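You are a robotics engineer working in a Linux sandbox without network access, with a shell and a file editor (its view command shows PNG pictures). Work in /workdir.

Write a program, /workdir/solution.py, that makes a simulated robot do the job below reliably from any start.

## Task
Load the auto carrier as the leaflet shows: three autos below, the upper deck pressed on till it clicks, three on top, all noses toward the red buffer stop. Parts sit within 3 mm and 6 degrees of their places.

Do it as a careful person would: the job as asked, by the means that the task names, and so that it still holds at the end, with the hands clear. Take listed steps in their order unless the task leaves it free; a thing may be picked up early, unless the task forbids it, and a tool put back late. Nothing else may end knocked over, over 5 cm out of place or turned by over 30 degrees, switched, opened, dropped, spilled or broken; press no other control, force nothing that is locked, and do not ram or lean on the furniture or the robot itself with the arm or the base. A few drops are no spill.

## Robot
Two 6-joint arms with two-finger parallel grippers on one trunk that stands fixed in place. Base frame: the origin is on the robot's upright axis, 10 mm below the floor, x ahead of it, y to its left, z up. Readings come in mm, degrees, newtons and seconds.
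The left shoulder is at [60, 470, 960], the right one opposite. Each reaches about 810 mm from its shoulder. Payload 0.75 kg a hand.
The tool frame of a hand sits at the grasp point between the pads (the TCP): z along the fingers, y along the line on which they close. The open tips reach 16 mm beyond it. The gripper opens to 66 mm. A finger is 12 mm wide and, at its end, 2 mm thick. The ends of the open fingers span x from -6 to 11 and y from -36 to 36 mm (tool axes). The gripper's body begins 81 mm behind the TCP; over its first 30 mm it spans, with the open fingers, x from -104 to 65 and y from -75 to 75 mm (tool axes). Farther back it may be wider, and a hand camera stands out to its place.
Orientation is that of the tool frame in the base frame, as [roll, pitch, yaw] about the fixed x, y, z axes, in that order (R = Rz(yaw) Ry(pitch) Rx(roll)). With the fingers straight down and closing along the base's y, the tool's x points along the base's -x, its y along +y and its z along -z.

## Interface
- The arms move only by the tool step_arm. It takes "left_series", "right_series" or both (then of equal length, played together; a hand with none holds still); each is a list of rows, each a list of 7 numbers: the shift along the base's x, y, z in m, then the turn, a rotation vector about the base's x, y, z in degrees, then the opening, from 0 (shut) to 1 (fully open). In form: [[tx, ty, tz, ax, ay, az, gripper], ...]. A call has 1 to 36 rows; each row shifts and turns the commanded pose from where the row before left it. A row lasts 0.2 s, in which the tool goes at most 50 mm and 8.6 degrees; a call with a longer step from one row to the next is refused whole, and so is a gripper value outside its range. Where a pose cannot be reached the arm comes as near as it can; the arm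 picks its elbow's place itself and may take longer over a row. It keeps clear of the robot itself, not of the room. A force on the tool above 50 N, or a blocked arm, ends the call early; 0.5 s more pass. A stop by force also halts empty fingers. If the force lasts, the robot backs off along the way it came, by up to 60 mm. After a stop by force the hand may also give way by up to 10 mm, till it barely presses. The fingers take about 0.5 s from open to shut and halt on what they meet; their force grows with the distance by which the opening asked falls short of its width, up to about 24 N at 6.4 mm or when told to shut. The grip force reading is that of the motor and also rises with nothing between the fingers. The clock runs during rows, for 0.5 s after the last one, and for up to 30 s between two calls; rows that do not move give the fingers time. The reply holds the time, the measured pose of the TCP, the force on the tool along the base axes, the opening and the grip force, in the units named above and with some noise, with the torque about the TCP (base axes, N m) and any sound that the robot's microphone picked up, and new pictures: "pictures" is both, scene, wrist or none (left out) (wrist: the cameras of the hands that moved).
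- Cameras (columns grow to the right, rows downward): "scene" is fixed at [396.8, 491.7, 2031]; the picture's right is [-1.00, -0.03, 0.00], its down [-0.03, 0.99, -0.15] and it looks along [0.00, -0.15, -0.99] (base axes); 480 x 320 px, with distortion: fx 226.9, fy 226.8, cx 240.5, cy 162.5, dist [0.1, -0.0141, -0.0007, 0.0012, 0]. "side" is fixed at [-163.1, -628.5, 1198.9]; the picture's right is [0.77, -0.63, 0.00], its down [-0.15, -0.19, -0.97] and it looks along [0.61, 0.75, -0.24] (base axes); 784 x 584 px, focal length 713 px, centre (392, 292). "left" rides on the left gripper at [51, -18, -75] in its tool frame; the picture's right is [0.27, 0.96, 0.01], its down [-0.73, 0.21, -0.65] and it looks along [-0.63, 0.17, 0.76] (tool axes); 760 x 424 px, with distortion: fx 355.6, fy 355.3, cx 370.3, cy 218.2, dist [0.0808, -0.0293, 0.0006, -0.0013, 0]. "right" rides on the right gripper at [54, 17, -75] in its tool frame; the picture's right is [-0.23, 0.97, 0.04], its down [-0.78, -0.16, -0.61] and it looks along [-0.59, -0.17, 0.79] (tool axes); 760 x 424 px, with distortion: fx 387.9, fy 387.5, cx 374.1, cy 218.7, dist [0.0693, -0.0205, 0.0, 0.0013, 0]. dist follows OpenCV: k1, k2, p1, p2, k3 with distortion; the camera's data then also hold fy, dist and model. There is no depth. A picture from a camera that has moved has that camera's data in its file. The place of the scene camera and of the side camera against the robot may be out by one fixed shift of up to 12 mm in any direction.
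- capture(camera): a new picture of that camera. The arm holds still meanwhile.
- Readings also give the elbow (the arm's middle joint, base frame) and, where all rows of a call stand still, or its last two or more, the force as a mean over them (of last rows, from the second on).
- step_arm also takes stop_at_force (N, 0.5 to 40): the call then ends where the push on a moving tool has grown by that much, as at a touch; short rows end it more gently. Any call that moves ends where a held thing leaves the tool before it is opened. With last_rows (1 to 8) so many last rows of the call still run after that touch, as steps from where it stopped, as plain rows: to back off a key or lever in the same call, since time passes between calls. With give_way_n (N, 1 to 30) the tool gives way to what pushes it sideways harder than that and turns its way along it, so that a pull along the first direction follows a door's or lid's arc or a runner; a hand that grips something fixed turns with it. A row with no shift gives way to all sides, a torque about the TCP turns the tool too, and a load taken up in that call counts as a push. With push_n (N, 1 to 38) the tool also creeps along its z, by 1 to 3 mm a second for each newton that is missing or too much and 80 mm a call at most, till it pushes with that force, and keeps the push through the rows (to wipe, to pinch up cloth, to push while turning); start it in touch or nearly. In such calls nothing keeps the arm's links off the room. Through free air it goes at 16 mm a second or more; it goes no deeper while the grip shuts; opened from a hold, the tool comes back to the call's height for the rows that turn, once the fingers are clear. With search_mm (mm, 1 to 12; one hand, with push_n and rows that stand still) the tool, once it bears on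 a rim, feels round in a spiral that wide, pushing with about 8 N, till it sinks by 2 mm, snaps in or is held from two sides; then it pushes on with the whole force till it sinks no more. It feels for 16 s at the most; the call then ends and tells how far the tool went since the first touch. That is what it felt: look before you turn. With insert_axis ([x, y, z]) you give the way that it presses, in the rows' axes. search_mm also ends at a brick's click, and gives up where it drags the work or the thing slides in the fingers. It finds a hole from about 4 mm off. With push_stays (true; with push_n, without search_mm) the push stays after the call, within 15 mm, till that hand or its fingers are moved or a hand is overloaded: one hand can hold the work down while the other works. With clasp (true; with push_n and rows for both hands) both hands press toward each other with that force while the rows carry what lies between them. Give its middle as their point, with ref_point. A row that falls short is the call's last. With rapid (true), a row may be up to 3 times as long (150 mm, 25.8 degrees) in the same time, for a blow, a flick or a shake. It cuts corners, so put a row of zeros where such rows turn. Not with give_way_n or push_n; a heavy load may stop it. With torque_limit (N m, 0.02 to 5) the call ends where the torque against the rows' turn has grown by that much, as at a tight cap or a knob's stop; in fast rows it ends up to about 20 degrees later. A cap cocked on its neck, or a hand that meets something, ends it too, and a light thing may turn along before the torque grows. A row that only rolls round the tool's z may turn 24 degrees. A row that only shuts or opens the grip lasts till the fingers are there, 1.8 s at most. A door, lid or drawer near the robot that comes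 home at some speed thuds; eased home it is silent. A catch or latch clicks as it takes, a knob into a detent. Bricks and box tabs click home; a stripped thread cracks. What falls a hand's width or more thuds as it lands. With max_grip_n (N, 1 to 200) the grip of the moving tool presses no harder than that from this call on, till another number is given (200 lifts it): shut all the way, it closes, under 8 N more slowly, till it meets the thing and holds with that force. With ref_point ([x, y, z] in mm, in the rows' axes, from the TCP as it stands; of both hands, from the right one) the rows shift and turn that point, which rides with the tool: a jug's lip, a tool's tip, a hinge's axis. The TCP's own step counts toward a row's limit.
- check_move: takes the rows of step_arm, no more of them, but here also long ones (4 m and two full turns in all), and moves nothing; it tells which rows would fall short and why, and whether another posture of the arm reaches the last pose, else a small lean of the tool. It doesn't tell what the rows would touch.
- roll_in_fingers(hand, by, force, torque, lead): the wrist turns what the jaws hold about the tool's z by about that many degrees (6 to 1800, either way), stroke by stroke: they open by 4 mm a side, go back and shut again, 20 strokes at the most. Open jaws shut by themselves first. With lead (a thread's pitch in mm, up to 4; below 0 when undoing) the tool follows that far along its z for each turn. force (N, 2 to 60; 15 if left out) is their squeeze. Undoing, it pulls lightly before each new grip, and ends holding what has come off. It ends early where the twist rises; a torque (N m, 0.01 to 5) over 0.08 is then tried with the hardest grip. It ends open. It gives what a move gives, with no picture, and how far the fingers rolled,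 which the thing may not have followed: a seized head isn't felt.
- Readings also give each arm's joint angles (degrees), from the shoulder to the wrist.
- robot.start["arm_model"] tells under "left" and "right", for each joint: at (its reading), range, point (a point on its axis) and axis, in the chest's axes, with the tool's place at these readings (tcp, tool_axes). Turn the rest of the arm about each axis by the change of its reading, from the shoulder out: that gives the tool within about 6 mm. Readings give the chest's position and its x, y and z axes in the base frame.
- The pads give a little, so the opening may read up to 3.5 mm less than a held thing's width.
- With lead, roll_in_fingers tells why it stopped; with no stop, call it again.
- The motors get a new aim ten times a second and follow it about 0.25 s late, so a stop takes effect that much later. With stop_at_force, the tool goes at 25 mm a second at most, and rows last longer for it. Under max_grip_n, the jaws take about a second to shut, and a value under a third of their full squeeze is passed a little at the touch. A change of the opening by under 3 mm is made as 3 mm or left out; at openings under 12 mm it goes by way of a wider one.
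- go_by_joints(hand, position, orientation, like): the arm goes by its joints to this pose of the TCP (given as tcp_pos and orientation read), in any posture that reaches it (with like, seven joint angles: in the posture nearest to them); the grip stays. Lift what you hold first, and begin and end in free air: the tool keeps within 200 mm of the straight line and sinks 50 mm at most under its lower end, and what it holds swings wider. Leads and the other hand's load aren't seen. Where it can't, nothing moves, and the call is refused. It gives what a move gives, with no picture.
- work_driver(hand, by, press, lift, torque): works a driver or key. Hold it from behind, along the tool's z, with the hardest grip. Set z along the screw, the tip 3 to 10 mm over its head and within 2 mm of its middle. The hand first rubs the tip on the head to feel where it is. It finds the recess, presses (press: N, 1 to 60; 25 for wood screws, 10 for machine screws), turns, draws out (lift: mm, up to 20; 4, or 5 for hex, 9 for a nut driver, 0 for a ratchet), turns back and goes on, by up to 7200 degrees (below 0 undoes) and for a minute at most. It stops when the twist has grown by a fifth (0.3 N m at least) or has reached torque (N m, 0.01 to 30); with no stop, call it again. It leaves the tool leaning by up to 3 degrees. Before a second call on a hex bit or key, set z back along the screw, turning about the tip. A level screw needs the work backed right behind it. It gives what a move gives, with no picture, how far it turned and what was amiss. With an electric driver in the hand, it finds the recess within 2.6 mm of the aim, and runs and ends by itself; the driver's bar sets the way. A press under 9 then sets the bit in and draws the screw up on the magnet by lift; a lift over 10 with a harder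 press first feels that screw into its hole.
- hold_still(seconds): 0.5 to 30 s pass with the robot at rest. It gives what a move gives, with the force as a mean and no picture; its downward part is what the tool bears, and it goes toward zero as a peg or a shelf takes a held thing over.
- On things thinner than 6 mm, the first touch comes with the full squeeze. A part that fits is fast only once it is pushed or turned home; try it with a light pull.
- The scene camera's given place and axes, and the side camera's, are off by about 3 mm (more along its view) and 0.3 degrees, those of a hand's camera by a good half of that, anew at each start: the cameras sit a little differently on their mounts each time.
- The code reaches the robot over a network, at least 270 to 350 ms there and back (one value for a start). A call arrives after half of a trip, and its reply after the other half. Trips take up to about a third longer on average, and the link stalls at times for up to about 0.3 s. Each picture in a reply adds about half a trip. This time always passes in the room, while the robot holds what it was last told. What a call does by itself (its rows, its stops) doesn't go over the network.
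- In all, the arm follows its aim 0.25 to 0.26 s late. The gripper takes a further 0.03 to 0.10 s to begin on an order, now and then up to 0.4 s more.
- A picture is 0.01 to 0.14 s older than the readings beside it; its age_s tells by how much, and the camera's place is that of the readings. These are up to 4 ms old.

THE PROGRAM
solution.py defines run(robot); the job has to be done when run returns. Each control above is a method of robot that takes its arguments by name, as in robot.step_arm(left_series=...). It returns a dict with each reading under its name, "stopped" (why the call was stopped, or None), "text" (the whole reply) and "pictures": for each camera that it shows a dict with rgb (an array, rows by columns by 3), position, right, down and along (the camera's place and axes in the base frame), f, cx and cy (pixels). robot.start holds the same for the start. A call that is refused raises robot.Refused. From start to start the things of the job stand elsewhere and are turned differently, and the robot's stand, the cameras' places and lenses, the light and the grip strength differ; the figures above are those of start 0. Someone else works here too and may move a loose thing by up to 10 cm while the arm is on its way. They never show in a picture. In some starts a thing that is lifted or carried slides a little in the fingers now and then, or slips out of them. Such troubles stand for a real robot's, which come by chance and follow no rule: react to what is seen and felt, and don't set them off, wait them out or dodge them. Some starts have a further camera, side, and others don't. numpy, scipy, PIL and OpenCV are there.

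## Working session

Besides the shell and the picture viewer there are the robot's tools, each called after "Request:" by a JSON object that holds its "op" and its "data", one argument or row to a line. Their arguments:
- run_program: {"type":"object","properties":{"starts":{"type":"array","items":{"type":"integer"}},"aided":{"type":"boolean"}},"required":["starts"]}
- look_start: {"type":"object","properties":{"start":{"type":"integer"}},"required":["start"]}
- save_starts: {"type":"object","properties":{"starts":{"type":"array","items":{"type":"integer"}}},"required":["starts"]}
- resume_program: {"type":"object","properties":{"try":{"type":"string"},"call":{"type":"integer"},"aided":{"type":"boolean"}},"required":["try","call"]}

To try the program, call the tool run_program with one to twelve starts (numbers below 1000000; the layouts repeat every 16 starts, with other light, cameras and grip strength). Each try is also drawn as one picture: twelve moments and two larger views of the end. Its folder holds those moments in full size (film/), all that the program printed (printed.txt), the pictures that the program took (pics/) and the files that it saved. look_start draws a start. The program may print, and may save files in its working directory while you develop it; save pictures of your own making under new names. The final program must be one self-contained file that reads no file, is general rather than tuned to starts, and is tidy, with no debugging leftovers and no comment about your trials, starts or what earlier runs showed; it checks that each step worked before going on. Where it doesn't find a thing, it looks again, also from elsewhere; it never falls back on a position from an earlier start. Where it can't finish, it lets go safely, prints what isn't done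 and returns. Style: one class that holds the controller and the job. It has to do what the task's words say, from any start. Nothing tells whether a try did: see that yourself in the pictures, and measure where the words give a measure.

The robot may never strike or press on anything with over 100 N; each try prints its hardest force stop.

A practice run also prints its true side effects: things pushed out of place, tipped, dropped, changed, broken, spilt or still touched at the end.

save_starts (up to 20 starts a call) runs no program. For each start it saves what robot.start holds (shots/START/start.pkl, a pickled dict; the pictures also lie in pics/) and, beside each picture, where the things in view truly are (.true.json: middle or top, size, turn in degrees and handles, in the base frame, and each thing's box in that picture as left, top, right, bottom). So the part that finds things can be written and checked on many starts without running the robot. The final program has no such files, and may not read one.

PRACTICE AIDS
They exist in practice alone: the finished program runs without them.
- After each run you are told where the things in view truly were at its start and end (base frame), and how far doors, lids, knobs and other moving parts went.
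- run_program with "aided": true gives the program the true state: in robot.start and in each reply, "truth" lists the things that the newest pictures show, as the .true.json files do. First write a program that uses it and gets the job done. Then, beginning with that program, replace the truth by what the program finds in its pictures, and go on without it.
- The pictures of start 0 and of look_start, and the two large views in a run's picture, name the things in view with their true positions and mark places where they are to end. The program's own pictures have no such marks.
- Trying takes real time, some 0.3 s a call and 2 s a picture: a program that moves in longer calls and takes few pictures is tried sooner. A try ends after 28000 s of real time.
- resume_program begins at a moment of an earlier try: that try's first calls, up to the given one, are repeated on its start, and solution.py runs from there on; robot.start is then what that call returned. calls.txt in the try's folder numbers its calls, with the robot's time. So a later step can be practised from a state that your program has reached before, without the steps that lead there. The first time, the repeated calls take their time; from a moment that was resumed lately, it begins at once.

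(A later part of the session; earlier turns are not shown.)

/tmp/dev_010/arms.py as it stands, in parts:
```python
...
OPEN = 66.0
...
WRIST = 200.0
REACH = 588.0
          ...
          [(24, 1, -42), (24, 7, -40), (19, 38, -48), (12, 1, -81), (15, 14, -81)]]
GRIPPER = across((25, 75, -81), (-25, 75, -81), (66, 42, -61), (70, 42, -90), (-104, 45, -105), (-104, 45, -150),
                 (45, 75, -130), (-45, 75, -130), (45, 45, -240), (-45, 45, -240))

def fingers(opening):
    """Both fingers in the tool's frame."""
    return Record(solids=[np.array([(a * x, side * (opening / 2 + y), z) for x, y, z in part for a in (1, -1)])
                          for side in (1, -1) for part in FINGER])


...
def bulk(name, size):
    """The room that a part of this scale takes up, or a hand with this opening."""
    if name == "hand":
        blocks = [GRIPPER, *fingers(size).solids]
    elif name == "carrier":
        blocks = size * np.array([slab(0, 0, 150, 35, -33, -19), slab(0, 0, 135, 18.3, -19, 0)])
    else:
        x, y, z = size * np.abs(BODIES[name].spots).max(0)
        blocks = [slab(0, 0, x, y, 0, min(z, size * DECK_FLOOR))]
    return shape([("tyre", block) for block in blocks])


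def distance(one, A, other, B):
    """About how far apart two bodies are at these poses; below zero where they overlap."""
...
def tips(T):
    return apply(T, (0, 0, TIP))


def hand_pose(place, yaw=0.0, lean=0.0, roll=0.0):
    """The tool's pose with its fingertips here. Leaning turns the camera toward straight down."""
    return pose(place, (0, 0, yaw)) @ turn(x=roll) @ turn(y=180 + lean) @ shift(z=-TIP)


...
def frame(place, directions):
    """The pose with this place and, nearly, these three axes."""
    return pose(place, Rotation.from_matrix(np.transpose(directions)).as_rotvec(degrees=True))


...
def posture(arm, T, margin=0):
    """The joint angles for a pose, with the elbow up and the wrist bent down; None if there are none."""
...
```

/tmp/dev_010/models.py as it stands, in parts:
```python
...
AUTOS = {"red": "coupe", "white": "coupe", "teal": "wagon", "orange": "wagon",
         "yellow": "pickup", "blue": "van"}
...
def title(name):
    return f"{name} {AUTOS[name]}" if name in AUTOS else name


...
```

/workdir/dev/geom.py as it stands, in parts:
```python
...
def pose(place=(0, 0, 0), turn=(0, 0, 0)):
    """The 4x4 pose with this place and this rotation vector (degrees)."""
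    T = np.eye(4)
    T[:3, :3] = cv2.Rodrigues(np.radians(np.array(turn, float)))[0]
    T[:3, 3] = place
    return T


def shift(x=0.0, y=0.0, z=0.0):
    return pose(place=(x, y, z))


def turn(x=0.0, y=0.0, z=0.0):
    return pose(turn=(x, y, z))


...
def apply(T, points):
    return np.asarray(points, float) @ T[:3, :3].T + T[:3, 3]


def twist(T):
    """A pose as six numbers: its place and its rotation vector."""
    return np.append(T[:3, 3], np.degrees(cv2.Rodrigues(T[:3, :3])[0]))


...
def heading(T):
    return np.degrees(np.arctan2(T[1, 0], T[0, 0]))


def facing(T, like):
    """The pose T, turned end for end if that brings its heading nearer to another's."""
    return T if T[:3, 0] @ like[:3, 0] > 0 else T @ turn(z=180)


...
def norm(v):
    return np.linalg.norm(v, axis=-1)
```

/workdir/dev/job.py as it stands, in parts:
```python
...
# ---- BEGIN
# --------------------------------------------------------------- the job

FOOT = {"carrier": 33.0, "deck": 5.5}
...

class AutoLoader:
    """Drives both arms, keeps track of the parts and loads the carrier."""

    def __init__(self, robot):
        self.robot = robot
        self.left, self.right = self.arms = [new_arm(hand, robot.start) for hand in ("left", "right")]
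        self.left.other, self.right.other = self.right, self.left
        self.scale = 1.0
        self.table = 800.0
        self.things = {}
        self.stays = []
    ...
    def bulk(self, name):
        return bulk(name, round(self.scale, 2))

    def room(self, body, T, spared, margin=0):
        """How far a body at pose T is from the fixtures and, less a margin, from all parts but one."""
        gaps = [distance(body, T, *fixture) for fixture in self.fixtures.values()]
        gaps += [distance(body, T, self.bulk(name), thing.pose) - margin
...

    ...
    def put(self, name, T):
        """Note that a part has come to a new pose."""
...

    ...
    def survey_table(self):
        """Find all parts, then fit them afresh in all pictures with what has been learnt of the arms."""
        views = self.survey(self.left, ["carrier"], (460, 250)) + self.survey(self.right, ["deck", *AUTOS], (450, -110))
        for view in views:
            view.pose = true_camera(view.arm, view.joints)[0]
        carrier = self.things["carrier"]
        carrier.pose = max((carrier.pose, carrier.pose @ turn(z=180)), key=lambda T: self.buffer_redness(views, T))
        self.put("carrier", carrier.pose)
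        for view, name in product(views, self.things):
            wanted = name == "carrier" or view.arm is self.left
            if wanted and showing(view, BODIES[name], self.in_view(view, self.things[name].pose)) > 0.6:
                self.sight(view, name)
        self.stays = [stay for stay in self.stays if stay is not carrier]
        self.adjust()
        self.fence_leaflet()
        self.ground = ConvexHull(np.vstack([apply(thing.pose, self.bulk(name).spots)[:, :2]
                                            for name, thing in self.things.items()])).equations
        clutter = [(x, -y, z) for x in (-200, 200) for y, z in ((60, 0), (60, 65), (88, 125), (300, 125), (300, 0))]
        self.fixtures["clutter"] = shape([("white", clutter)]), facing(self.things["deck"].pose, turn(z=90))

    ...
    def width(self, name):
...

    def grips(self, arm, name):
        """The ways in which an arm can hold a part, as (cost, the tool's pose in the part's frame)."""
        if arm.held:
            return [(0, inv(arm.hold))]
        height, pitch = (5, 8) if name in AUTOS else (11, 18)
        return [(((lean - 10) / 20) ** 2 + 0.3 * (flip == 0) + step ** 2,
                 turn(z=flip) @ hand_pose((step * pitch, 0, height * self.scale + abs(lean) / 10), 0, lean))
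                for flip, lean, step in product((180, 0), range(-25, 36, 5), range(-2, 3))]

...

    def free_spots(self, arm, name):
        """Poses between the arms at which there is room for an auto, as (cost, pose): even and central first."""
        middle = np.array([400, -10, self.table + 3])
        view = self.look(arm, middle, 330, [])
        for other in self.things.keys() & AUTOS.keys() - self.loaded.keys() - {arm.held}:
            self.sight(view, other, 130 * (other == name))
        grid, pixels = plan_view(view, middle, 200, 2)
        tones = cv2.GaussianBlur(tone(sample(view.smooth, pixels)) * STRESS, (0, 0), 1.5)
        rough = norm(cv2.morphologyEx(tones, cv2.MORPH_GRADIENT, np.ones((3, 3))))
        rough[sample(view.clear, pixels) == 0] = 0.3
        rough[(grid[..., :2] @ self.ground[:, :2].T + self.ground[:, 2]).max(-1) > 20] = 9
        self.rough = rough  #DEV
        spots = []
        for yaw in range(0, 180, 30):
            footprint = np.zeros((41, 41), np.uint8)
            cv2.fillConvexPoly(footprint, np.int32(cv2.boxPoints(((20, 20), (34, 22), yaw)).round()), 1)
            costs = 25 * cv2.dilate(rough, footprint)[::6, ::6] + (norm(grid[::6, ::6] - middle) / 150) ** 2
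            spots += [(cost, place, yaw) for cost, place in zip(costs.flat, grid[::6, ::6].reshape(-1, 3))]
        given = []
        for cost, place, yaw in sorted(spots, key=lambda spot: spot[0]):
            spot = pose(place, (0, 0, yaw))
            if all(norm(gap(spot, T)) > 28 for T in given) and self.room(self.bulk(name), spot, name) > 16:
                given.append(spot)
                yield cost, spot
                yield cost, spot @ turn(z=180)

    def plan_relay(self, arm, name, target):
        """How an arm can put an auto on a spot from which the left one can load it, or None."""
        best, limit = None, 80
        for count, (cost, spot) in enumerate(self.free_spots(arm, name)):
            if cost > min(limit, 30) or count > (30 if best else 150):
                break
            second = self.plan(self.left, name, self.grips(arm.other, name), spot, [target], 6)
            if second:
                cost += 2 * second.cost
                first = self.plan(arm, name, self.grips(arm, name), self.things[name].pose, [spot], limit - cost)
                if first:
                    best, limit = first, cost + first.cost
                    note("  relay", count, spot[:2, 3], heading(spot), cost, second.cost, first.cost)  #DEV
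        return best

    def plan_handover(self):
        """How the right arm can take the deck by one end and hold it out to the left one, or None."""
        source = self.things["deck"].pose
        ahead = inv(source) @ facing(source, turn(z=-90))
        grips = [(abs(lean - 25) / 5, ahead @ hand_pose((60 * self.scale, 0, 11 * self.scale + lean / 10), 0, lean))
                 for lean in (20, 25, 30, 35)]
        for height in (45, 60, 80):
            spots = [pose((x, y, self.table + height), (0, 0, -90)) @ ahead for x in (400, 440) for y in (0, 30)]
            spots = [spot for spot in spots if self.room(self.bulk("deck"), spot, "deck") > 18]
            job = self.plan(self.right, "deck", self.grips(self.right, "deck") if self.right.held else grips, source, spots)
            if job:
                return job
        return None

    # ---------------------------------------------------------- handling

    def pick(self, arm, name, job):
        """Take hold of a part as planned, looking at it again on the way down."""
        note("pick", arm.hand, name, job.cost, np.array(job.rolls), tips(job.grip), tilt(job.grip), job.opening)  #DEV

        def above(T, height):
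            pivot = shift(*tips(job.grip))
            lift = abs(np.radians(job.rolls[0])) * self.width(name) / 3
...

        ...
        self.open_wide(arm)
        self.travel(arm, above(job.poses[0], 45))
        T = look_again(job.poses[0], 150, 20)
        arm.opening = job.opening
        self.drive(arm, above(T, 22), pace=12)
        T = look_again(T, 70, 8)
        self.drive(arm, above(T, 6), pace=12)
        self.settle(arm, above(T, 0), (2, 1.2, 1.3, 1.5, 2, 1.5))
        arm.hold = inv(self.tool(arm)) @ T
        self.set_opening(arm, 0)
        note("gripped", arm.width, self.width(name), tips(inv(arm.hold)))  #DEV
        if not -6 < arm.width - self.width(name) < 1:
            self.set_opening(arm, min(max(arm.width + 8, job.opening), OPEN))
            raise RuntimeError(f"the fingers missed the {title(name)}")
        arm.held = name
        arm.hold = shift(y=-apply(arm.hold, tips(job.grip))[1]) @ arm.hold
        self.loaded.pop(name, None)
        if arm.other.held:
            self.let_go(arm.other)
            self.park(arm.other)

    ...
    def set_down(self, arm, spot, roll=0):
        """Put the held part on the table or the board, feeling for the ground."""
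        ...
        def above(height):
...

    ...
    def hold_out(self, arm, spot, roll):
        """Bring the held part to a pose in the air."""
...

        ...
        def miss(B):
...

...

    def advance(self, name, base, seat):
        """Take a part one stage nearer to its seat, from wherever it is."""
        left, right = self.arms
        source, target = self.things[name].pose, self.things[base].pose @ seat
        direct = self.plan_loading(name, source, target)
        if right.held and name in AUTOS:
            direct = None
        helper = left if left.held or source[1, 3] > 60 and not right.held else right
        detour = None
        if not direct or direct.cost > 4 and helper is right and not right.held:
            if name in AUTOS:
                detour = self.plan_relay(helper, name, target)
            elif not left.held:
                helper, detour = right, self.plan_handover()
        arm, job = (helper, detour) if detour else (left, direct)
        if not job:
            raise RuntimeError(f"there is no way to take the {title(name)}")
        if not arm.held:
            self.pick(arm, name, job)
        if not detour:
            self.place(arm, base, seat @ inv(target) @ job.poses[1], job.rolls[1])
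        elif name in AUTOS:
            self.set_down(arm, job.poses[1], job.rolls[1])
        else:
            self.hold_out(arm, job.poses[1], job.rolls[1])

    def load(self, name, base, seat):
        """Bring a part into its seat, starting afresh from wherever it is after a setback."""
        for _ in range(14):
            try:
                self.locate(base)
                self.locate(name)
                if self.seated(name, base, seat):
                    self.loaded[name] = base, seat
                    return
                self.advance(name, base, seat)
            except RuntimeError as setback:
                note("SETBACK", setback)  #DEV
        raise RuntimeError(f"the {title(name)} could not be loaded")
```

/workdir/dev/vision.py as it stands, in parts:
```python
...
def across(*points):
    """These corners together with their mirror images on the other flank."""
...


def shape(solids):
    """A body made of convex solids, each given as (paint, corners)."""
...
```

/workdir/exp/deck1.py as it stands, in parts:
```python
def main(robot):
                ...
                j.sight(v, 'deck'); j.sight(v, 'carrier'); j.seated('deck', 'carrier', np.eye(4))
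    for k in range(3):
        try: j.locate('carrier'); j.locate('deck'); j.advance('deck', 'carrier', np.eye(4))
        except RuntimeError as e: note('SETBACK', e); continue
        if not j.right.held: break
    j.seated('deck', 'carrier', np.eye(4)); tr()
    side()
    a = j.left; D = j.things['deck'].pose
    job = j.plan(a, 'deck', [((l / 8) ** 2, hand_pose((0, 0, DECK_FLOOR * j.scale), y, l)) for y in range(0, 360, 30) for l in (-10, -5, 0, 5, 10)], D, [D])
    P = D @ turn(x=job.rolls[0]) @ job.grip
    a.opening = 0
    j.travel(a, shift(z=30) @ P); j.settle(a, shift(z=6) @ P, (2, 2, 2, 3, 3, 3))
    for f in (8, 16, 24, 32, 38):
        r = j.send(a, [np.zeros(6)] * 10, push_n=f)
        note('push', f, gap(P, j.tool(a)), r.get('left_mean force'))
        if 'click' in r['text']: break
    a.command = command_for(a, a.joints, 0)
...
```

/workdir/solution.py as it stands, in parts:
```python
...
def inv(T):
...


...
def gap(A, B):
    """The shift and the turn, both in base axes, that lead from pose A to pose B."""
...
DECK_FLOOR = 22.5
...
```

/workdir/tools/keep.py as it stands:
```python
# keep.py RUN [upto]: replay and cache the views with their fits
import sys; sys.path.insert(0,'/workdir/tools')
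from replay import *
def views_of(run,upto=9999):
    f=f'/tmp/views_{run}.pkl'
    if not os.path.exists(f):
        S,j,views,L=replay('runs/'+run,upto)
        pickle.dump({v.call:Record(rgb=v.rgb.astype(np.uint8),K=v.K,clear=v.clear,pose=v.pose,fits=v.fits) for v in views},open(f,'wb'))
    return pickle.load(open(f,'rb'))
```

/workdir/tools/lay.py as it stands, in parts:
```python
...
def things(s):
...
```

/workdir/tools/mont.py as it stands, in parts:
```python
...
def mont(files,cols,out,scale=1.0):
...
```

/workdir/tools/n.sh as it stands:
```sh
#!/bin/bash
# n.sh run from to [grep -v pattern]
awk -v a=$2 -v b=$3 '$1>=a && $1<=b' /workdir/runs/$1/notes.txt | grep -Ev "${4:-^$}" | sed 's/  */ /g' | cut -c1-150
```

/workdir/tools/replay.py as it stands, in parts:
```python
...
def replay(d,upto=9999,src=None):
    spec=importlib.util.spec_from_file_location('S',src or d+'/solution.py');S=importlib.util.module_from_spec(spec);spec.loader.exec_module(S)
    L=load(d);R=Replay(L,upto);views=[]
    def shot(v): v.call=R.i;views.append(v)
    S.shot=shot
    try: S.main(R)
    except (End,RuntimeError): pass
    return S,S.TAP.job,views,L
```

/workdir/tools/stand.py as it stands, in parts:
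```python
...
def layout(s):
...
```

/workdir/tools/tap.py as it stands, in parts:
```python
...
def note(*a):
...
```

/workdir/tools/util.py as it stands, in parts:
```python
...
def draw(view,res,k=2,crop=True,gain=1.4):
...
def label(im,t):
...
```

```bash
cd /workdir && python3 - <<'E'
p='dev/arms.py';s=open(p).read()
a=s.index('GRIPPER =');b=s.index('def fingers')
s=s[:a]+'''GRIPPER = [across((25, 75, -81), (-25, 75, -81), (40, 75, -130), (-40, 75, -130), (45, 45, -240), (-45, 45, -240)),
           across((66, 42, -61), (70, 42, -90), (25, 42, -70), (45, 42, -130)),
           across((-106, 24, -102), (-60, 24, -93), (-106, 24, -140), (-30, 24, -140))]


'''+s[b:]
s=s.replace('blocks = [GRIPPER, *fingers(size).solids]','blocks = GRIPPER + fingers(size).solids')
open(p,'w').write(s)
p='dev/job.py';s=open(p).read()
def rep(a,b):
    global s
    assert s.count(a)==1,(s.count(a),a)
    s=s.replace(a,b)
def between(a,b,new):
    global s
    i=s.index(a);k=s.index(b,i);s=s[:i]+new+s[k:]
between('    def grips(self','    def free_spots','''    def grips(self, name, offsets=None, leans=range(-25, 36, 5)):
        """Ways to hold a part, as jobs that lead nowhere yet. A grip is the tool's pose in the part's frame."""
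        height, pitch = (5, 8) if name in AUTOS else (11, 18)
        return [Record(cost=((lean - 10) / 20) ** 2 + (offset / pitch) ** 2 * (not offsets) + 0.3 * (flip == 0) + 2 * (margin < 10),
                       grip=hand_pose((offset, 0, height * self.scale + abs(lean) / 10), flip, lean),
                       opening=round(self.width(name)) + margin, poses=[], rolls=[])
                for flip, lean, offset, margin in product((180, 0), leans, offsets or pitch * np.arange(-2, 3), (13, 7))]

    def stance(self, arm, name, job, T, limit):
        """The cost of a job with the part brought to pose T, and the best roll of the hand about its length."""
        rolls = np.array([0, 2, -2, 4, -4, 8, -8, 12, -12, 16, -16, 20, -20])
        x, _, z = apply(job.grip, (0, 0, -WRIST))
        wrists = apply(T, np.c_[0 * rolls + x, -z * np.sin(np.radians(rolls)), z * np.cos(np.radians(rolls))])
        reach = norm(wrists + (0, 0, 30) - arm.points[1])
        costs = job.cost + (rolls / 4) ** 2 + (np.maximum(reach - 520, 0) / 45) ** 2
        best = limit, None
        for cost, roll in sorted(zip(costs[reach < REACH - 4], rolls[reach < REACH - 4])):
            hand, tool = bulk("hand", job.opening), T @ turn(x=roll) @ job.grip
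            if cost >= best[0] or posture(arm, tool, 3) is None:
                break
            if arm.other.held and distance(hand, tool, bulk("hand", OPEN), self.tool(arm.other)) < 20:
                break
            best = min(best, (cost + max(3 - self.room(hand, tool, name), 0) ** 2, roll), key=lambda choice: choice[0])
        return best

    def plan(self, arm, name, jobs, poses, limit=60, span=0):
        """These jobs, each continued to one of these poses: the best one, and then those within a span of it."""
        plans = []
        for job, T in product(sorted(jobs, key=lambda job: job.cost), poses):
            if job.cost >= limit:
                break
            cost, roll = self.stance(arm, name, job, T, limit)
            if roll is not None:
                plans.append(Record(cost=cost, grip=job.grip, opening=job.opening,
                                    poses=job.poses + [T], rolls=job.rolls + [roll]))
                limit = min(limit, cost + span)
        return sorted((job for job in plans if job.cost <= limit), key=lambda job: job.cost)

    def takes(self, arm, name, grips=None):
        """The ways in which an arm can take a part where it is, or the one in which it holds it."""
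        source = self.things[name].pose
        if arm.held:
            return [Record(cost=0, grip=inv(arm.hold), opening=round(self.width(name)) + 7, poses=[source], rolls=[0])]
        return self.plan(arm, name, grips or self.grips(name), [source], span=8)

''')
between('    def plan_relay','    # ---------------------------------------------------------- handling','''    def plan_relay(self, arm, name, target):
        """How an arm can put an auto on a spot from which the left one can load it."""
        spots = self.free_spots(arm, name)
        takes, gives = self.takes(arm, name), self.plan(self.left, name, self.grips(name), [target], span=5)
        best, limit, tried = [], 80, []
        for cost, place, yaw in spots:
            if not (takes and gives) or cost > min(limit, 30) or len(tried) > (15 if best else 80):
                break
            spot = pose(place, (0, 0, yaw))
            if any(norm(gap(spot, T)) < 28 for T in tried) or self.room(self.bulk(name), spot, name) < 16:
                continue
            tried.append(spot)
            for T in (spot, spot @ turn(z=180)):
                for second in self.plan(self.left, name, gives, [T], gives[0].cost + 4):
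                    extra = cost + 2 * second.cost
                    for first in self.plan(arm, name, takes, [T], limit - extra):
                        best, limit = [first], first.cost + extra
                        note("  relay", len(tried), T[:2, 3], heading(T), cost, second.cost, first.cost)  #DEV
        return best

    def plan_handover(self):
        """How the right arm can take the deck by one end and hold it out to the left one."""
        source = self.things["deck"].pose
        end = -np.sign(source[1, 0])
        grips = [job for job in self.grips("deck", [70 * end], range(-35, 36, 5)) if -end * job.grip[0, 2] > 0.3]
        takes = self.takes(self.right, "deck", grips)
        for height in (45, 60, 80):
            spots = [pose((x, y, self.table + height), (0, 0, -90 * end)) for x in (400, 440) for y in (0, 30)]
            spots = [spot for spot in spots if self.room(self.bulk("deck"), spot, "deck") > 18]
            if jobs := self.plan(self.right, "deck", takes, spots):
                return jobs
        return []

''')
between('        given = []','    def plan_relay','''        return sorted(spots, key=lambda spot: spot[0])

''')
rep('''"""Poses between the arms at which there is room for an auto, as (cost, pose): even and central first."""''','''"""Spots for an auto between the arms, as (cost, place, heading): the even and central ones first."""''')
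between('    def advance(self','    def load(self','''    def advance(self, name, base, seat):
        """Take a part one stage nearer to its seat. The left arm loads; the right one brings things to it."""
        left, right = self.arms
        source, target = self.things[name].pose, self.things[base].pose @ seat
        direct, detour = [], []
        if right.held not in AUTOS:
            targets = [target] if name in AUTOS else [target, target @ turn(z=180)]
            direct = self.plan(left, name, self.takes(left, name), targets)
        helper = left if left.held or source[1, 3] > 60 and not right.held else right
        if not direct or abs(direct[0].rolls[0]) > 4 and helper is right and not right.held:
            if name in AUTOS:
                detour = self.plan_relay(helper, name, target)
            elif not left.held:
                helper, detour = right, self.plan_handover()
        if not direct + detour:
            raise RuntimeError(f"there is no way to take the {title(name)}")
        arm, job = (helper, detour[0]) if detour else (left, direct[0])
        if not arm.held:
            self.pick(arm, name, job)
        if not detour:
            self.place(arm, base, seat @ inv(target) @ job.poses[1], job.rolls[1])
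        elif name in AUTOS:
            self.set_down(arm, job.poses[1], job.rolls[1])
        else:
            self.hold_out(arm, job.poses[1], job.rolls[1])

''')
rep('''        arm.hold = inv(self.tool(arm)) @ T
''','''        miss = twist(inv(above(T, 0)) @ self.tool(arm)) * (1, 0, 1, 0, 1, 0)
        arm.hold = inv(job.grip @ pose(miss[:3], miss[3:]))
''')
rep('''        arm.hold = shift(y=-apply(arm.hold, tips(job.grip))[1]) @ arm.hold
''','')
between('        clutter = [','\n    # ------','''        self.fixtures["clutter"] = CLUTTER, facing(self.things["deck"].pose, turn(z=90))
''')
rep('''

class AutoLoader''','''CLUTTER = shape([("white", [(x, y - back, z) for x, y in ends
                            for back, z in ((0, 0), (0, 60), (28, 128), (240, 128), (240, 0))])
                 for ends in (((-200, -60), (200, -60)), ((-230, 10), (-100, -75)))])


class AutoLoader''')
open(p,'w').write(s)
E
cat > tools/p1.py <<'E'
from stand import *
for s in range(16):
    j=layout(s)
    j.fixtures["clutter"] = CLUTTER, facing(j.things["deck"].pose, turn(z=90))
    C=j.things['carrier'].pose;CC=[C,C@turn(z=180)]
    f=lambda p:p and '%.1f %s off %d lean %d o%d'%(p[0].cost,np.array(p[0].rolls),tips(p[0].grip)[0],np.degrees(np.arcsin(p[0].grip[2,0])).round(),p[0].opening)
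    t=time.time();a=j.plan(j.left,'deck',j.takes(j.left,'deck'),CC);b=j.plan_handover();c=None
    autos=''.join(str(min(int((j.takes(j.right,n)+[Record(cost=9)])[0].cost),9)) for n in AUTOS)
    if b:
        r=j.right;B=b[0];d=distance(bulk('hand',47),B.poses[0]@turn(x=B.rolls[0])@B.grip,*j.stand)
        r.held='deck';r.hold=inv(B.grip);H=B.poses[1]@turn(x=B.rolls[1]);r.joints=posture(r,H@B.grip);j.put('deck',H)
        c=j.plan(j.left,'deck',j.takes(j.left,'deck'),CC)
    print(s,autos,f(a),'|',f(b),b and (round(d),round(H[2,3]-j.table)),'|',f(c),'%.1fs'%(time.time()-t))
E
export OMP_NUM_THREADS=1 OPENBLAS_NUM_THREADS=1; python3 tools/p1.py
```

```text
0 012900 [] | 4.7 [8 0] off 70 lean 20 o50 (28, 45) | 1.8 [0 0] off -18 lean 25 o50 3.5s
1 100210 3.1 [-4  0] off 0 lean 30 o45 | 4.4 [-8  0] off -70 lean 20 o45 (22, 45) | 1.9 [0 0] off 18 lean 25 o45 3.4s
2 050000 [] | 4.6 [-8  0] off -70 lean 20 o48 (46, 45) | 1.9 [0 0] off 18 lean 25 o48 2.8s
3 300311 [] | 27.0 [-20   0] off -70 lean 20 o47 (45, 45) | 1.9 [0 0] off 18 lean 25 o47 1.8s
4 000100 7.6 [-8  0] off 0 lean 35 o45 | 4.3 [-8  0] off -70 lean 20 o45 (37, 45) | 1.9 [0 0] off 18 lean 25 o45 3.3s
5 006031 [] | 20.1 [-8  0] off -70 lean 20 o41 (46, 45) | 4.1 [0 0] off 18 lean -25 o47 1.6s
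6 030001 16.7 [-12   0] off 36 lean 35 o45 | 5.5 [-8  0] off -70 lean 20 o45 (26, 45) | 1.9 [0 0] off 18 lean 25 o45 1.6s
7 000000 [] | 4.2 [-8  0] off -70 lean 20 o48 (8, 45) | 1.9 [0 0] off 18 lean 25 o48 3.0s
8 001000 [] | 4.5 [8 0] off 70 lean 20 o50 (18, 60) | 1.6 [0 0] off -18 lean 25 o50 4.0s
9 010700 [] | 5.7 [-8  0] off -70 lean 20 o46 (28, 45) | 1.9 [0 0] off 18 lean 25 o46 2.1s
10 010011 [] | 5.8 [-8  0] off -70 lean 20 o47 (24, 60) | 1.9 [0 0] off 18 lean 25 o47 4.7s
11 000000 7.8 [-8  0] off 0 lean 35 o50 | 4.2 [-8  0] off -70 lean 20 o50 (35, 60) | 1.9 [0 0] off 18 lean 25 o50 2.9s
12 000000 [] | 4.2 [-8  0] off -70 lean 20 o47 (35, 60) | 2.0 [0 0] off 18 lean 25 o47 3.8s
13 000000 [] | 4.5 [8 0] off 70 lean 20 o48 (31, 45) | 1.6 [0 0] off -18 lean 25 o48 4.3s
14 000040 20.6 [16  0] off -18 lean 35 o46 | 4.5 [8 0] off 70 lean 20 o46 (48, 45) | 1.6 [0 0] off -18 lean 25 o46 4.9s
15 000001 [] | 4.5 [8 0] off 70 lean 20 o47 (32, 60) | 1.8 [0 0] off -18 lean 25 o47 3.1s
```

```bash
cd /workdir && python3 - <<'E'
p='exp/deck1.py';s=open(p).read()
s=s.replace("""job = j.plan(a, 'deck', [((l / 8) ** 2, hand_pose((0, 0, DECK_FLOOR * j.scale), y, l)) for y in range(0, 360, 30) for l in (-10, -5, 0, 5, 10)], D, [D])""",
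"""job = j.plan(a, 'deck', [Record(cost=(l / 3) ** 2, grip=hand_pose((0, 0, DECK_FLOOR * j.scale), y, l), opening=0, poses=[], rolls=[]) for y in (0, 180) for l in (-10, -5, 0, 5, 10)], [D])[0]""")
open(p,'w').write(s)
E
python3 tools/build.py dev exp/deck1.py && python3 -m pyflakes solution.py 2>/dev/null; python3 -c "import solution"
```

```text
(no output)
```

Request:
{"op": "run_program", "data": {
  "starts": [1,0,3],
  "aided": true
}}

```text
start 1: the program ran to its end; ended at 161 s after 48 calls; force stops 0; side effects: carrier deck is still touched; picture: runs/011_start1/film.png
truly, at the start (base frame, mm): auto carrier middle [538.0, 337.0, 824.0], turned -103.0 degrees; red model coupe middle [411.0, -3.0, 819.0], turned -16.0 degrees; orange model wagon middle [432.0, 76.0, 819.0], turned 78.0 degrees; yellow model pickup middle [384.0, 60.0, 819.0], turned 95.0 degrees; blue model van middle [379.0, -56.0, 819.0], turned 66.0 degrees; white model coupe middle [411.0, -155.0, 819.0], turned -172.0 degrees; teal model wagon middle [453.0, -122.0, 819.0], turned -15.0 degrees; upper deck middle [500.0, 0.0, 823.0], turned 93.0 degrees; board of autos middle [439.0, -27.0, 808.0], turned -85.0 degrees; model auto transporter middle [608.0, -166.0, 898.0], turned -104.0 degrees; sliding door of the long model boxcar middle [655.0, 284.0, 838.0], slid to 0.0 (shut 0.0, open 25.0); long model boxcar middle [671.0, 282.0, 834.0], turned -97.0 degrees; painting stand middle [608.0, -166.0, 862.0], turned -104.0 degrees; plain end truck of the long model boxcar middle [664.0, 219.0, 815.0], turned to 0.0 degrees (shut -15.0, open 15.0); brake end truck of the long model boxcar middle [679.0, 346.0, 815.0], turned to -0.0 degrees (shut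 -15.0, open 15.0); roofwalk model boxcar middle [706.0, 263.0, 834.0], turned -97.0 degrees
truly, at the end (base frame, mm): auto carrier middle [538.0, 337.0, 824.0], turned -103.0 degrees; red model coupe middle [412.0, -3.0, 819.0], turned -16.0 degrees; orange model wagon middle [432.0, 76.0, 819.0], turned 78.0 degrees; yellow model pickup middle [384.0, 60.0, 819.0], turned 95.0 degrees; blue model van middle [379.0, -56.0, 819.0], turned 66.0 degrees; white model coupe middle [411.0, -155.0, 819.0], turned -172.0 degrees; teal model wagon middle [453.0, -122.0, 819.0], turned -15.0 degrees; upper deck middle [505.0, 325.0, 1001.0], turned -119.0 degrees; sliding door of the long model boxcar middle [655.0, 284.0, 838.0], slid to 0.0 (shut 0.0, open 25.0); long model boxcar middle [671.0, 282.0, 834.0], turned -97.0 degrees; brake end truck of the long model boxcar middle [679.0, 346.0, 815.0], turned to -0.0 degrees (shut -15.0, open 15.0); roofwalk model boxcar middle [706.0, 263.0, 834.0], turned -97.0 degrees; heavily chipped model boxcar middle [743.0, 259.0, 834.0], turned -97.0 degrees; paint-stained mixing cup middle [757.0, 360.0, 825.0], turned -97.0 degrees; green craft mat middle [756.0, 263.0, 807.0], turned -97.0 degrees; lightly chipped model boxcar middle [783.0, 253.0, 834.0], turned -99.0 degrees
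truly, parts that move: sliding door of the long model boxcar slides from 0 (shut) to 25 (open) mm: 0 at the start, 0 to 0 on the way, 0 at the end; plain end truck of the long model boxcar turns from -15 (shut) to 15 (open) degrees: 0 at the start, 0 to 0 on the way, 0 at the end; brake end truck of the long model boxcar turns from -15 (shut) to 15 (open) degrees: -0 at the start, -0 to -0 on the way, -0 at the end; tweezer leg turns from 0 (shut) to 3 (open) degrees: -0 at the start, -0 to -0 on the way, -0 at the end; outer plain end wheelset of the roofwalk model box turns from 0 (shut) to 360 (open) degrees: 0 at the start, 0 to 0 on the way, 0 at the end; brake end truck of the heavily chipped model boxca turns from -15 (shut) to 15 (open) degrees: -0 at the start, -0 to -0 on the way, -0 at the end; inner brake end wheelset of the long model boxcar turns from 0 (shut) to 360 (open) degrees: 0 at the start, 0 to 0 on the way, 0 at the end; outer brake end wheelset of the long model boxcar turns from 0 (shut) to 360 (open) degrees: 0 at the start, 0 to 0 on the way, 0 at the end
Traceback (most recent call last):
  File "solution.py", line 1517, in tapped
    try: main(t)
         ~~~~^^^
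  File "solution.py", line 1543, in main
    j.seated('deck', 'carrier', np.eye(4)); tr()
    ~~~~~~~~^^^^^^^^^^^^^^^^^^^^^^^^^^^^^^
  File "solution.py", line 1440, in seated
    thing, target = self.things[name], self.things[base].pose @ seat
                                       ~~~~~~~~~~~^^^^^^
KeyError: 'carrier'

calls 48 pics 18 real 189 cpu 37

start 0: the program ran to its end; ended at 171 s after 59 calls; force stops 0; side effects: carrier deck is still touched; picture: runs/011_start0/film.png
truly, at the start (base frame, mm): auto carrier middle [455.0, 221.0, 833.0], turned -134.0 degrees; red model coupe middle [410.0, -77.0, 824.0], turned -50.0 degrees; teal model wagon middle [473.0, -16.0, 824.0], turned -115.0 degrees; yellow model pickup middle [403.0, -151.0, 824.0], turned 82.0 degrees; blue model van middle [441.0, -182.0, 824.0], turned 70.0 degrees; white model coupe middle [391.0, 33.0, 822.0], turned -70.0 degrees; orange model wagon middle [478.0, 52.0, 822.0], turned -50.0 degrees; upper deck middle [544.0, -156.0, 830.0], turned -71.0 degrees; board of autos middle [468.0, -82.0, 813.0], turned -81.0 degrees; sliding door of the long model boxcar middle [603.0, 300.0, 842.0], slid to 0.0 (shut 0.0, open 24.0); model auto transporter middle [681.0, -150.0, 910.0], turned -74.0 degrees; long model boxcar middle [619.0, 303.0, 838.0], turned -79.0 degrees
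truly, at the end (base frame, mm): auto carrier middle [455.0, 221.0, 833.0], turned -134.0 degrees; red model coupe middle [410.0, -77.0, 824.0], turned -50.0 degrees; teal model wagon middle [473.0, -16.0, 824.0], turned -115.0 degrees; yellow model pickup middle [403.0, -151.0, 824.0], turned 82.0 degrees; blue model van middle [441.0, -182.0, 824.0], turned 70.0 degrees; white model coupe middle [391.0, 33.0, 822.0], turned -70.0 degrees; orange model wagon middle [478.0, 52.0, 822.0], turned -50.0 degrees; upper deck middle [454.0, 219.0, 870.0], turned -135.0 degrees; sliding door of the long model boxcar middle [603.0, 300.0, 842.0], slid to 0.0 (shut 0.0, open 24.0); long model boxcar middle [619.0, 303.0, 838.0], turned -79.0 degrees; plain end truck of the long model boxcar middle [631.0, 241.0, 819.0], turned to 0.0 degrees (shut -15.0, open 15.0); roofwalk model boxcar middle [658.0, 295.0, 838.0], turned -79.0 degrees; heavily chipped model boxcar middle [695.0, 303.0, 837.0], turned -79.0 degrees; green craft mat middle [706.0, 311.0, 811.0], turned -79.0 degrees; paint-stained mixing cup middle [677.0, 404.0, 829.0], turned -79.0 degrees; lightly chipped model boxcar middle [734.0, 310.0, 840.0], turned -81.0 degrees
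truly, parts that move: sliding door of the long model boxcar slides from 0 (shut) to 24 (open) mm: 0 at the start, 0 to 0 on the way, 0 at the end; plain end truck of the long model boxcar turns from -15 (shut) to 15 (open) degrees: 0 at the start, 0 to 0 on the way, 0 at the end; brake end truck of the long model boxcar turns from -15 (shut) to 15 (open) degrees: 0 at the start, 0 to 0 on the way, 0 at the end; tweezer leg turns from 0 (shut) to 3 (open) degrees: -0 at the start, -0 to -0 on the way, -0 at the end
Traceback (most recent call last):
  File "solution.py", line 1517, in tapped
    try: main(t)
         ~~~~^^^
  File "solution.py", line 1543, in main
    j.seated('deck', 'carrier', np.eye(4)); tr()
    ~~~~~~~~^^^^^^^^^^^^^^^^^^^^^^^^^^^^^^
  File "solution.py", line 1440, in seated
    thing, target = self.things[name], self.things[base].pose @ seat
                                       ~~~~~~~~~~~^^^^^^
KeyError: 'carrier'

calls 59 pics 21 real 198 cpu 37

start 3: the program ran to its end; ended at 146 s after 55 calls; force stops 0; side effects: carrier deck is still touched; picture: runs/011_start3/film.png
truly, at the start (base frame, mm): auto carrier middle [518.0, 285.0, 813.0], turned -75.0 degrees; red model coupe middle [480.0, 1.0, 807.0], turned -75.0 degrees; teal model wagon middle [489.0, -139.0, 807.0], turned -83.0 degrees; yellow model pickup middle [566.0, -90.0, 807.0], turned 6.0 degrees; blue model van middle [484.0, -66.0, 807.0], turned -32.0 degrees; white model coupe middle [544.0, -194.0, 807.0], turned -177.0 degrees; orange model wagon middle [529.0, -30.0, 807.0], turned 98.0 degrees; upper deck middle [625.0, -61.0, 812.0], turned 99.0 degrees; sliding door of the long model boxcar middle [656.0, 280.0, 826.0],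 slid to -0.0 (shut 0.0, open 25.0); long model boxcar middle [672.0, 284.0, 823.0], turned -75.0 degrees; plain end truck of the long model boxcar middle [689.0, 221.0, 803.0], turned to 0.0 degrees (shut -15.0, open 15.0); brake end truck of the long model boxcar middle [655.0, 348.0, 803.0], turned to 0.0 degrees (shut -15.0, open 15.0); roofwalk model boxcar middle [711.0, 279.0, 822.0], turned -76.0 degrees; board of autos middle [558.0, -93.0, 796.0], turned -86.0 degrees; heavily chipped model boxcar middle [748.0, 289.0, 822.0], turned -76.0 degrees; paint-stained mixing cup middle [724.0, 388.0, 813.0], turned -76.0 degrees
truly, at the end (base frame, mm): auto carrier middle [518.0, 285.0, 813.0], turned -75.0 degrees; red model coupe middle [480.0, 1.0, 807.0], turned -75.0 degrees; teal model wagon middle [489.0, -139.0, 807.0], turned -83.0 degrees; yellow model pickup middle [566.0, -90.0, 807.0], turned 6.0 degrees; blue model van middle [484.0, -66.0, 807.0], turned -32.0 degrees; white model coupe middle [544.0, -194.0, 807.0], turned -177.0 degrees; orange model wagon middle [529.0, -30.0, 807.0], turned 98.0 degrees; upper deck middle [637.0, 309.0, 932.0], turned -176.0 degrees; sliding door of the long model boxcar middle [656.0, 280.0, 826.0], slid to -0.0 (shut 0.0, open 25.0); long model boxcar middle [672.0, 284.0, 823.0], turned -75.0 degrees; brake end truck of the long model boxcar middle [655.0, 348.0, 803.0], turned to 0.0 degrees (shut -15.0, open 15.0); inner brake end wheelset of the long model boxcar middle [658.0, 339.0, 802.0], turned to 0.1 degrees (shut 0.0, open 360.0); roofwalk model boxcar middle [711.0, 279.0, 822.0], turned -76.0 degrees; heavily chipped model boxcar middle [748.0, 289.0, 822.0], turned -76.0 degrees; paint-stained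 mixing cup middle [724.0, 388.0, 813.0], turned -76.0 degrees; lightly chipped model boxcar middle [786.0, 298.0, 822.0], turned -78.0 degrees
truly, parts that move: sliding door of the long model boxcar slides from 0 (shut) to 25 (open) mm: -0 at the start, -0 to -0 on the way, -0 at the end; plain end truck of the long model boxcar turns from -15 (shut) to 15 (open) degrees: 0 at the start, 0 to 0 on the way, 0 at the end; brake end truck of the long model boxcar turns from -15 (shut) to 15 (open) degrees: 0 at the start, 0 to 0 on the way, 0 at the end; tweezer leg turns from 0 (shut) to 3 (open) degrees: -0 at the start, -0 to -0 on the way, -0 at the end; outer brake end wheelset of the heavily chipped mo turns from 0 (shut) to 360 (open) degrees: 0 at the start, 0 to 0 on the way, 0 at the end; inner brake end wheelset of the long model boxcar turns from 0 (shut) to 360 (open) degrees: 0.1 at the start, 0.1 to 0.1 on the way, 0.1 at the end; outer brake end wheelset of the long model boxcar turns from 0 (shut) to 360 (open) degrees: 0 at the start, 0 to 0 on the way, 0 at the end
Traceback (most recent call last):
  File "solution.py", line 1517, in tapped
    try: main(t)
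         ~~~~^^^
  File "solution.py", line 1543, in main
    j.seated('deck', 'carrier', np.eye(4)); tr()
    ~~~~~~~~^^^^^^^^^^^^^^^^^^^^^^^^^^^^^^
  File "solution.py", line 1440, in seated
    thing, target = self.things[name], self.things[base].pose @ seat
                                       ~~~~~~~~~~~^^^^^^
KeyError: 'carrier'

calls 55 pics 17 real 173 cpu 29
```

```bash
cd /workdir && tools/n.sh 011_start0 27 70 'drive' | head -40; echo; tools/n.sh 011_start3 27 70 'drive|see (red|whi|tea|ora|yel|blu)' | tail -22; python3 - <<'E'
import sys; sys.path.insert(0,'/workdir/tools')
from keep import *
V=views_of('011_start0')
cs=[c for c in V if c>27]
print(cs)
mont([label(draw(V[c],V[c].fits,k=1,crop=False,gain=1.5),c) for c in cs[1:9]],2,'view/a.png',.95)
E
```

```text
28 see deck 1 0.90 0.71 337 [ 2.05 -0.03 -0.04 0.37 0.32 0.07]
30 see deck 1 0.86 0.63 318 [-0.19 0.15 1.35 0.36 0.76 0.03]
33 gripped 36.70 36.59 [69.85 0. 14.89]
35 hold 1 0.76 0.61 204 [-1.18 -1.38 1.97 -6.93 1.45 -0.82]
36 pick left deck 1.77 [0 0] [-18. 0. 14.29] 155.00 50
38 see deck 25 0.86 0.77 470 [-1.18 -0.66 -3.11 -1.36 4.18 0.4 ]
40 see deck 7 0.81 0.64 390 [ 1.16 -0.07 -0.79 0.35 -2.97 0. ]
43 gripped 36.20 36.59 [-18.05 0. 15.27]
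49 hold 1 0.77 0.82 274 [ 0.81 0.26 0.84 2.26 -0.02 0.2 ]
49 see carrier 1 0.57 0.86 13 [ 0.15 -0.15 0.21 -0.1 -0.11 -0.05]
49 SETBACK the carrier is not where it was
51 see carrier 3 0.00 0.00 0 new
53 see carrier 3 0.68 0.79 316 new
55 hold 1 0.80 0.81 279 [ 0.1 0.13 -0.13 0.6 0.02 0.01]
55 see carrier 1 0.80 0.81 32 [-0.31 0.3 0.32 -0.17 -0.2 0.05]
59 hold 1 0.78 0.79 274 [-0.05 0.05 0.1 -0.19 0. -0.01]
59 see carrier 1 0.30 0.79 9 [-0.16 0.15 0.16 -0.06 -0.07 0.17]
59 SETBACK the carrier is not where it was
59 Traceback (most recent call last):

28 see deck 10 0.49 0.50 265 [-1.36 -0.05 -2.12 1.33 1.43 0.68]
30 see deck 1 0.53 0.48 202 [ 0.45 -0.07 -0.05 -0.69 -0.4 -0.03]
33 gripped 34.30 34.20 [-18.1 0. 13.63]
36 hold 19 0.55 0.47 184 [-2.54 0.12 -2.05 -6.47 5.8 4.08]
36 see carrier 1 0.88 0.93 14 [-0.05 -0.01 0. -0.01 -0. -0.87]
44 hold 19 0.57 0.46 193 [-0.22 -0.75 0.03 -2.05 0.6 -0.09]
44 see carrier 1 0.96 0.92 14 [ 0.13 0.04 -0.02 -0.03 -0.03 -0.69]
44 miss [ 0.5 -2.36 9.39 0.52 -0.45 11.25]
51 hold 19 0.60 0.46 199 [-0.28 -0.4 0.1 -1.16 0.68 -0.09]
51 see carrier 1 0.44 0.92 14 [-0. -0. 0. -0.03 -0.01 -0.54]
51 SETBACK the carrier is not where it was
55 SETBACK the left camera cannot be brought over [512. 284. 824.]
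55 SETBACK the left camera cannot be brought over [512. 284. 824.]
55 Traceback (most recent call last):Traceback (most recent call last):
  File "<stdin>", line 3, in <module>
  File "/workdir/tools/keep.py", line 7, in views_of
    S,j,views,L=replay('runs/'+run,upto)
                ~~~~~~^^^^^^^^^^^^^^^^^^
  File "/workdir/tools/replay.py", line 21, in replay
    try: S.main(R)
         ~~~~~~^^^
  File "/workdir/runs/011_start0/solution.py", line 1543, in main
    j.seated('deck', 'carrier', np.eye(4)); tr()
    ~~~~~~~~^^^^^^^^^^^^^^^^^^^^^^^^^^^^^^
  File "/workdir/runs/011_start0/solution.py", line 1440, in seated
    thing, target = self.things[name], self.things[base].pose @ seat
                                       ~~~~~~~~~~~^^^^^^
KeyError: 'carrier'
```

View /workdir/view/a.png

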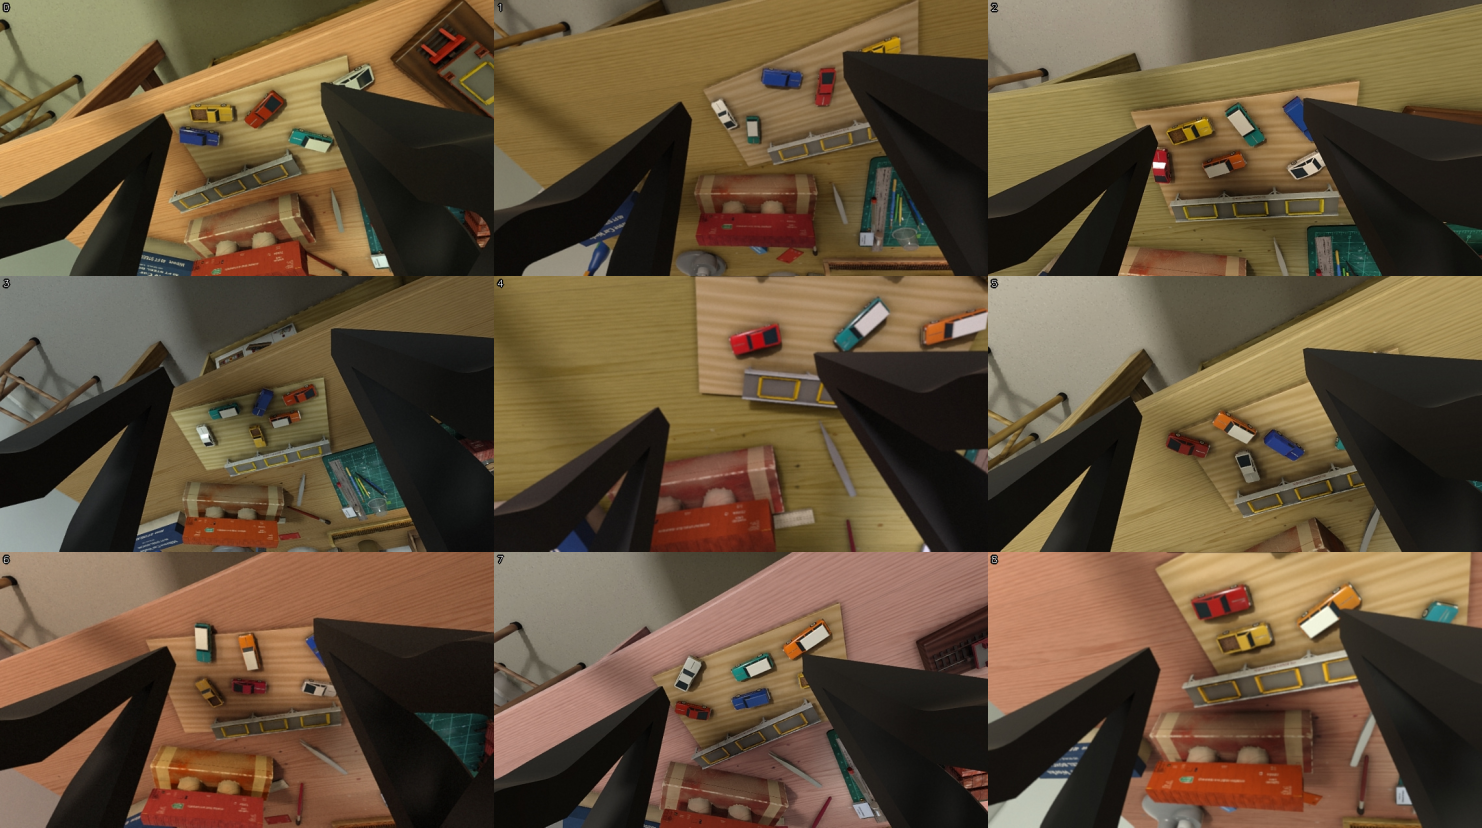

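```bash
cd /workdir && rm view/a.png; sed -i 's/except (End,RuntimeError): pass/except (End,Exception): pass/' tools/replay.py; export OMP_NUM_THREADS=1 OPENBLAS_NUM_THREADS=1; python3 - <<'E'
import sys; sys.path.insert(0,'/workdir/tools')
from keep import *
V=views_of('011_start0');W=views_of('011_start3')
mont([label(draw(V[c],V[c].fits,k=1,crop=False,gain=1.5),c) for c in (35,40,49,59)]+[label(draw(W[c],W[c].fits,k=1,crop=False,gain=1.5),c) for c in (30,51)],2,'view/a.png',1)
E
grep -E "pick|final" runs/011_start[13]/notes.txt
```

```text
runs/011_start1/notes.txt:27 final 0.94 805.37
runs/011_start1/notes.txt:27 pick left deck 2.75 [4 0] [ 0.    0.   13.35] 150.00 45
runs/011_start3/notes.txt:25 final 0.99 792.41
runs/011_start3/notes.txt:25 pick left deck 25.77 [16 -8] [-18.     0.    14.44] 145.00 47
```

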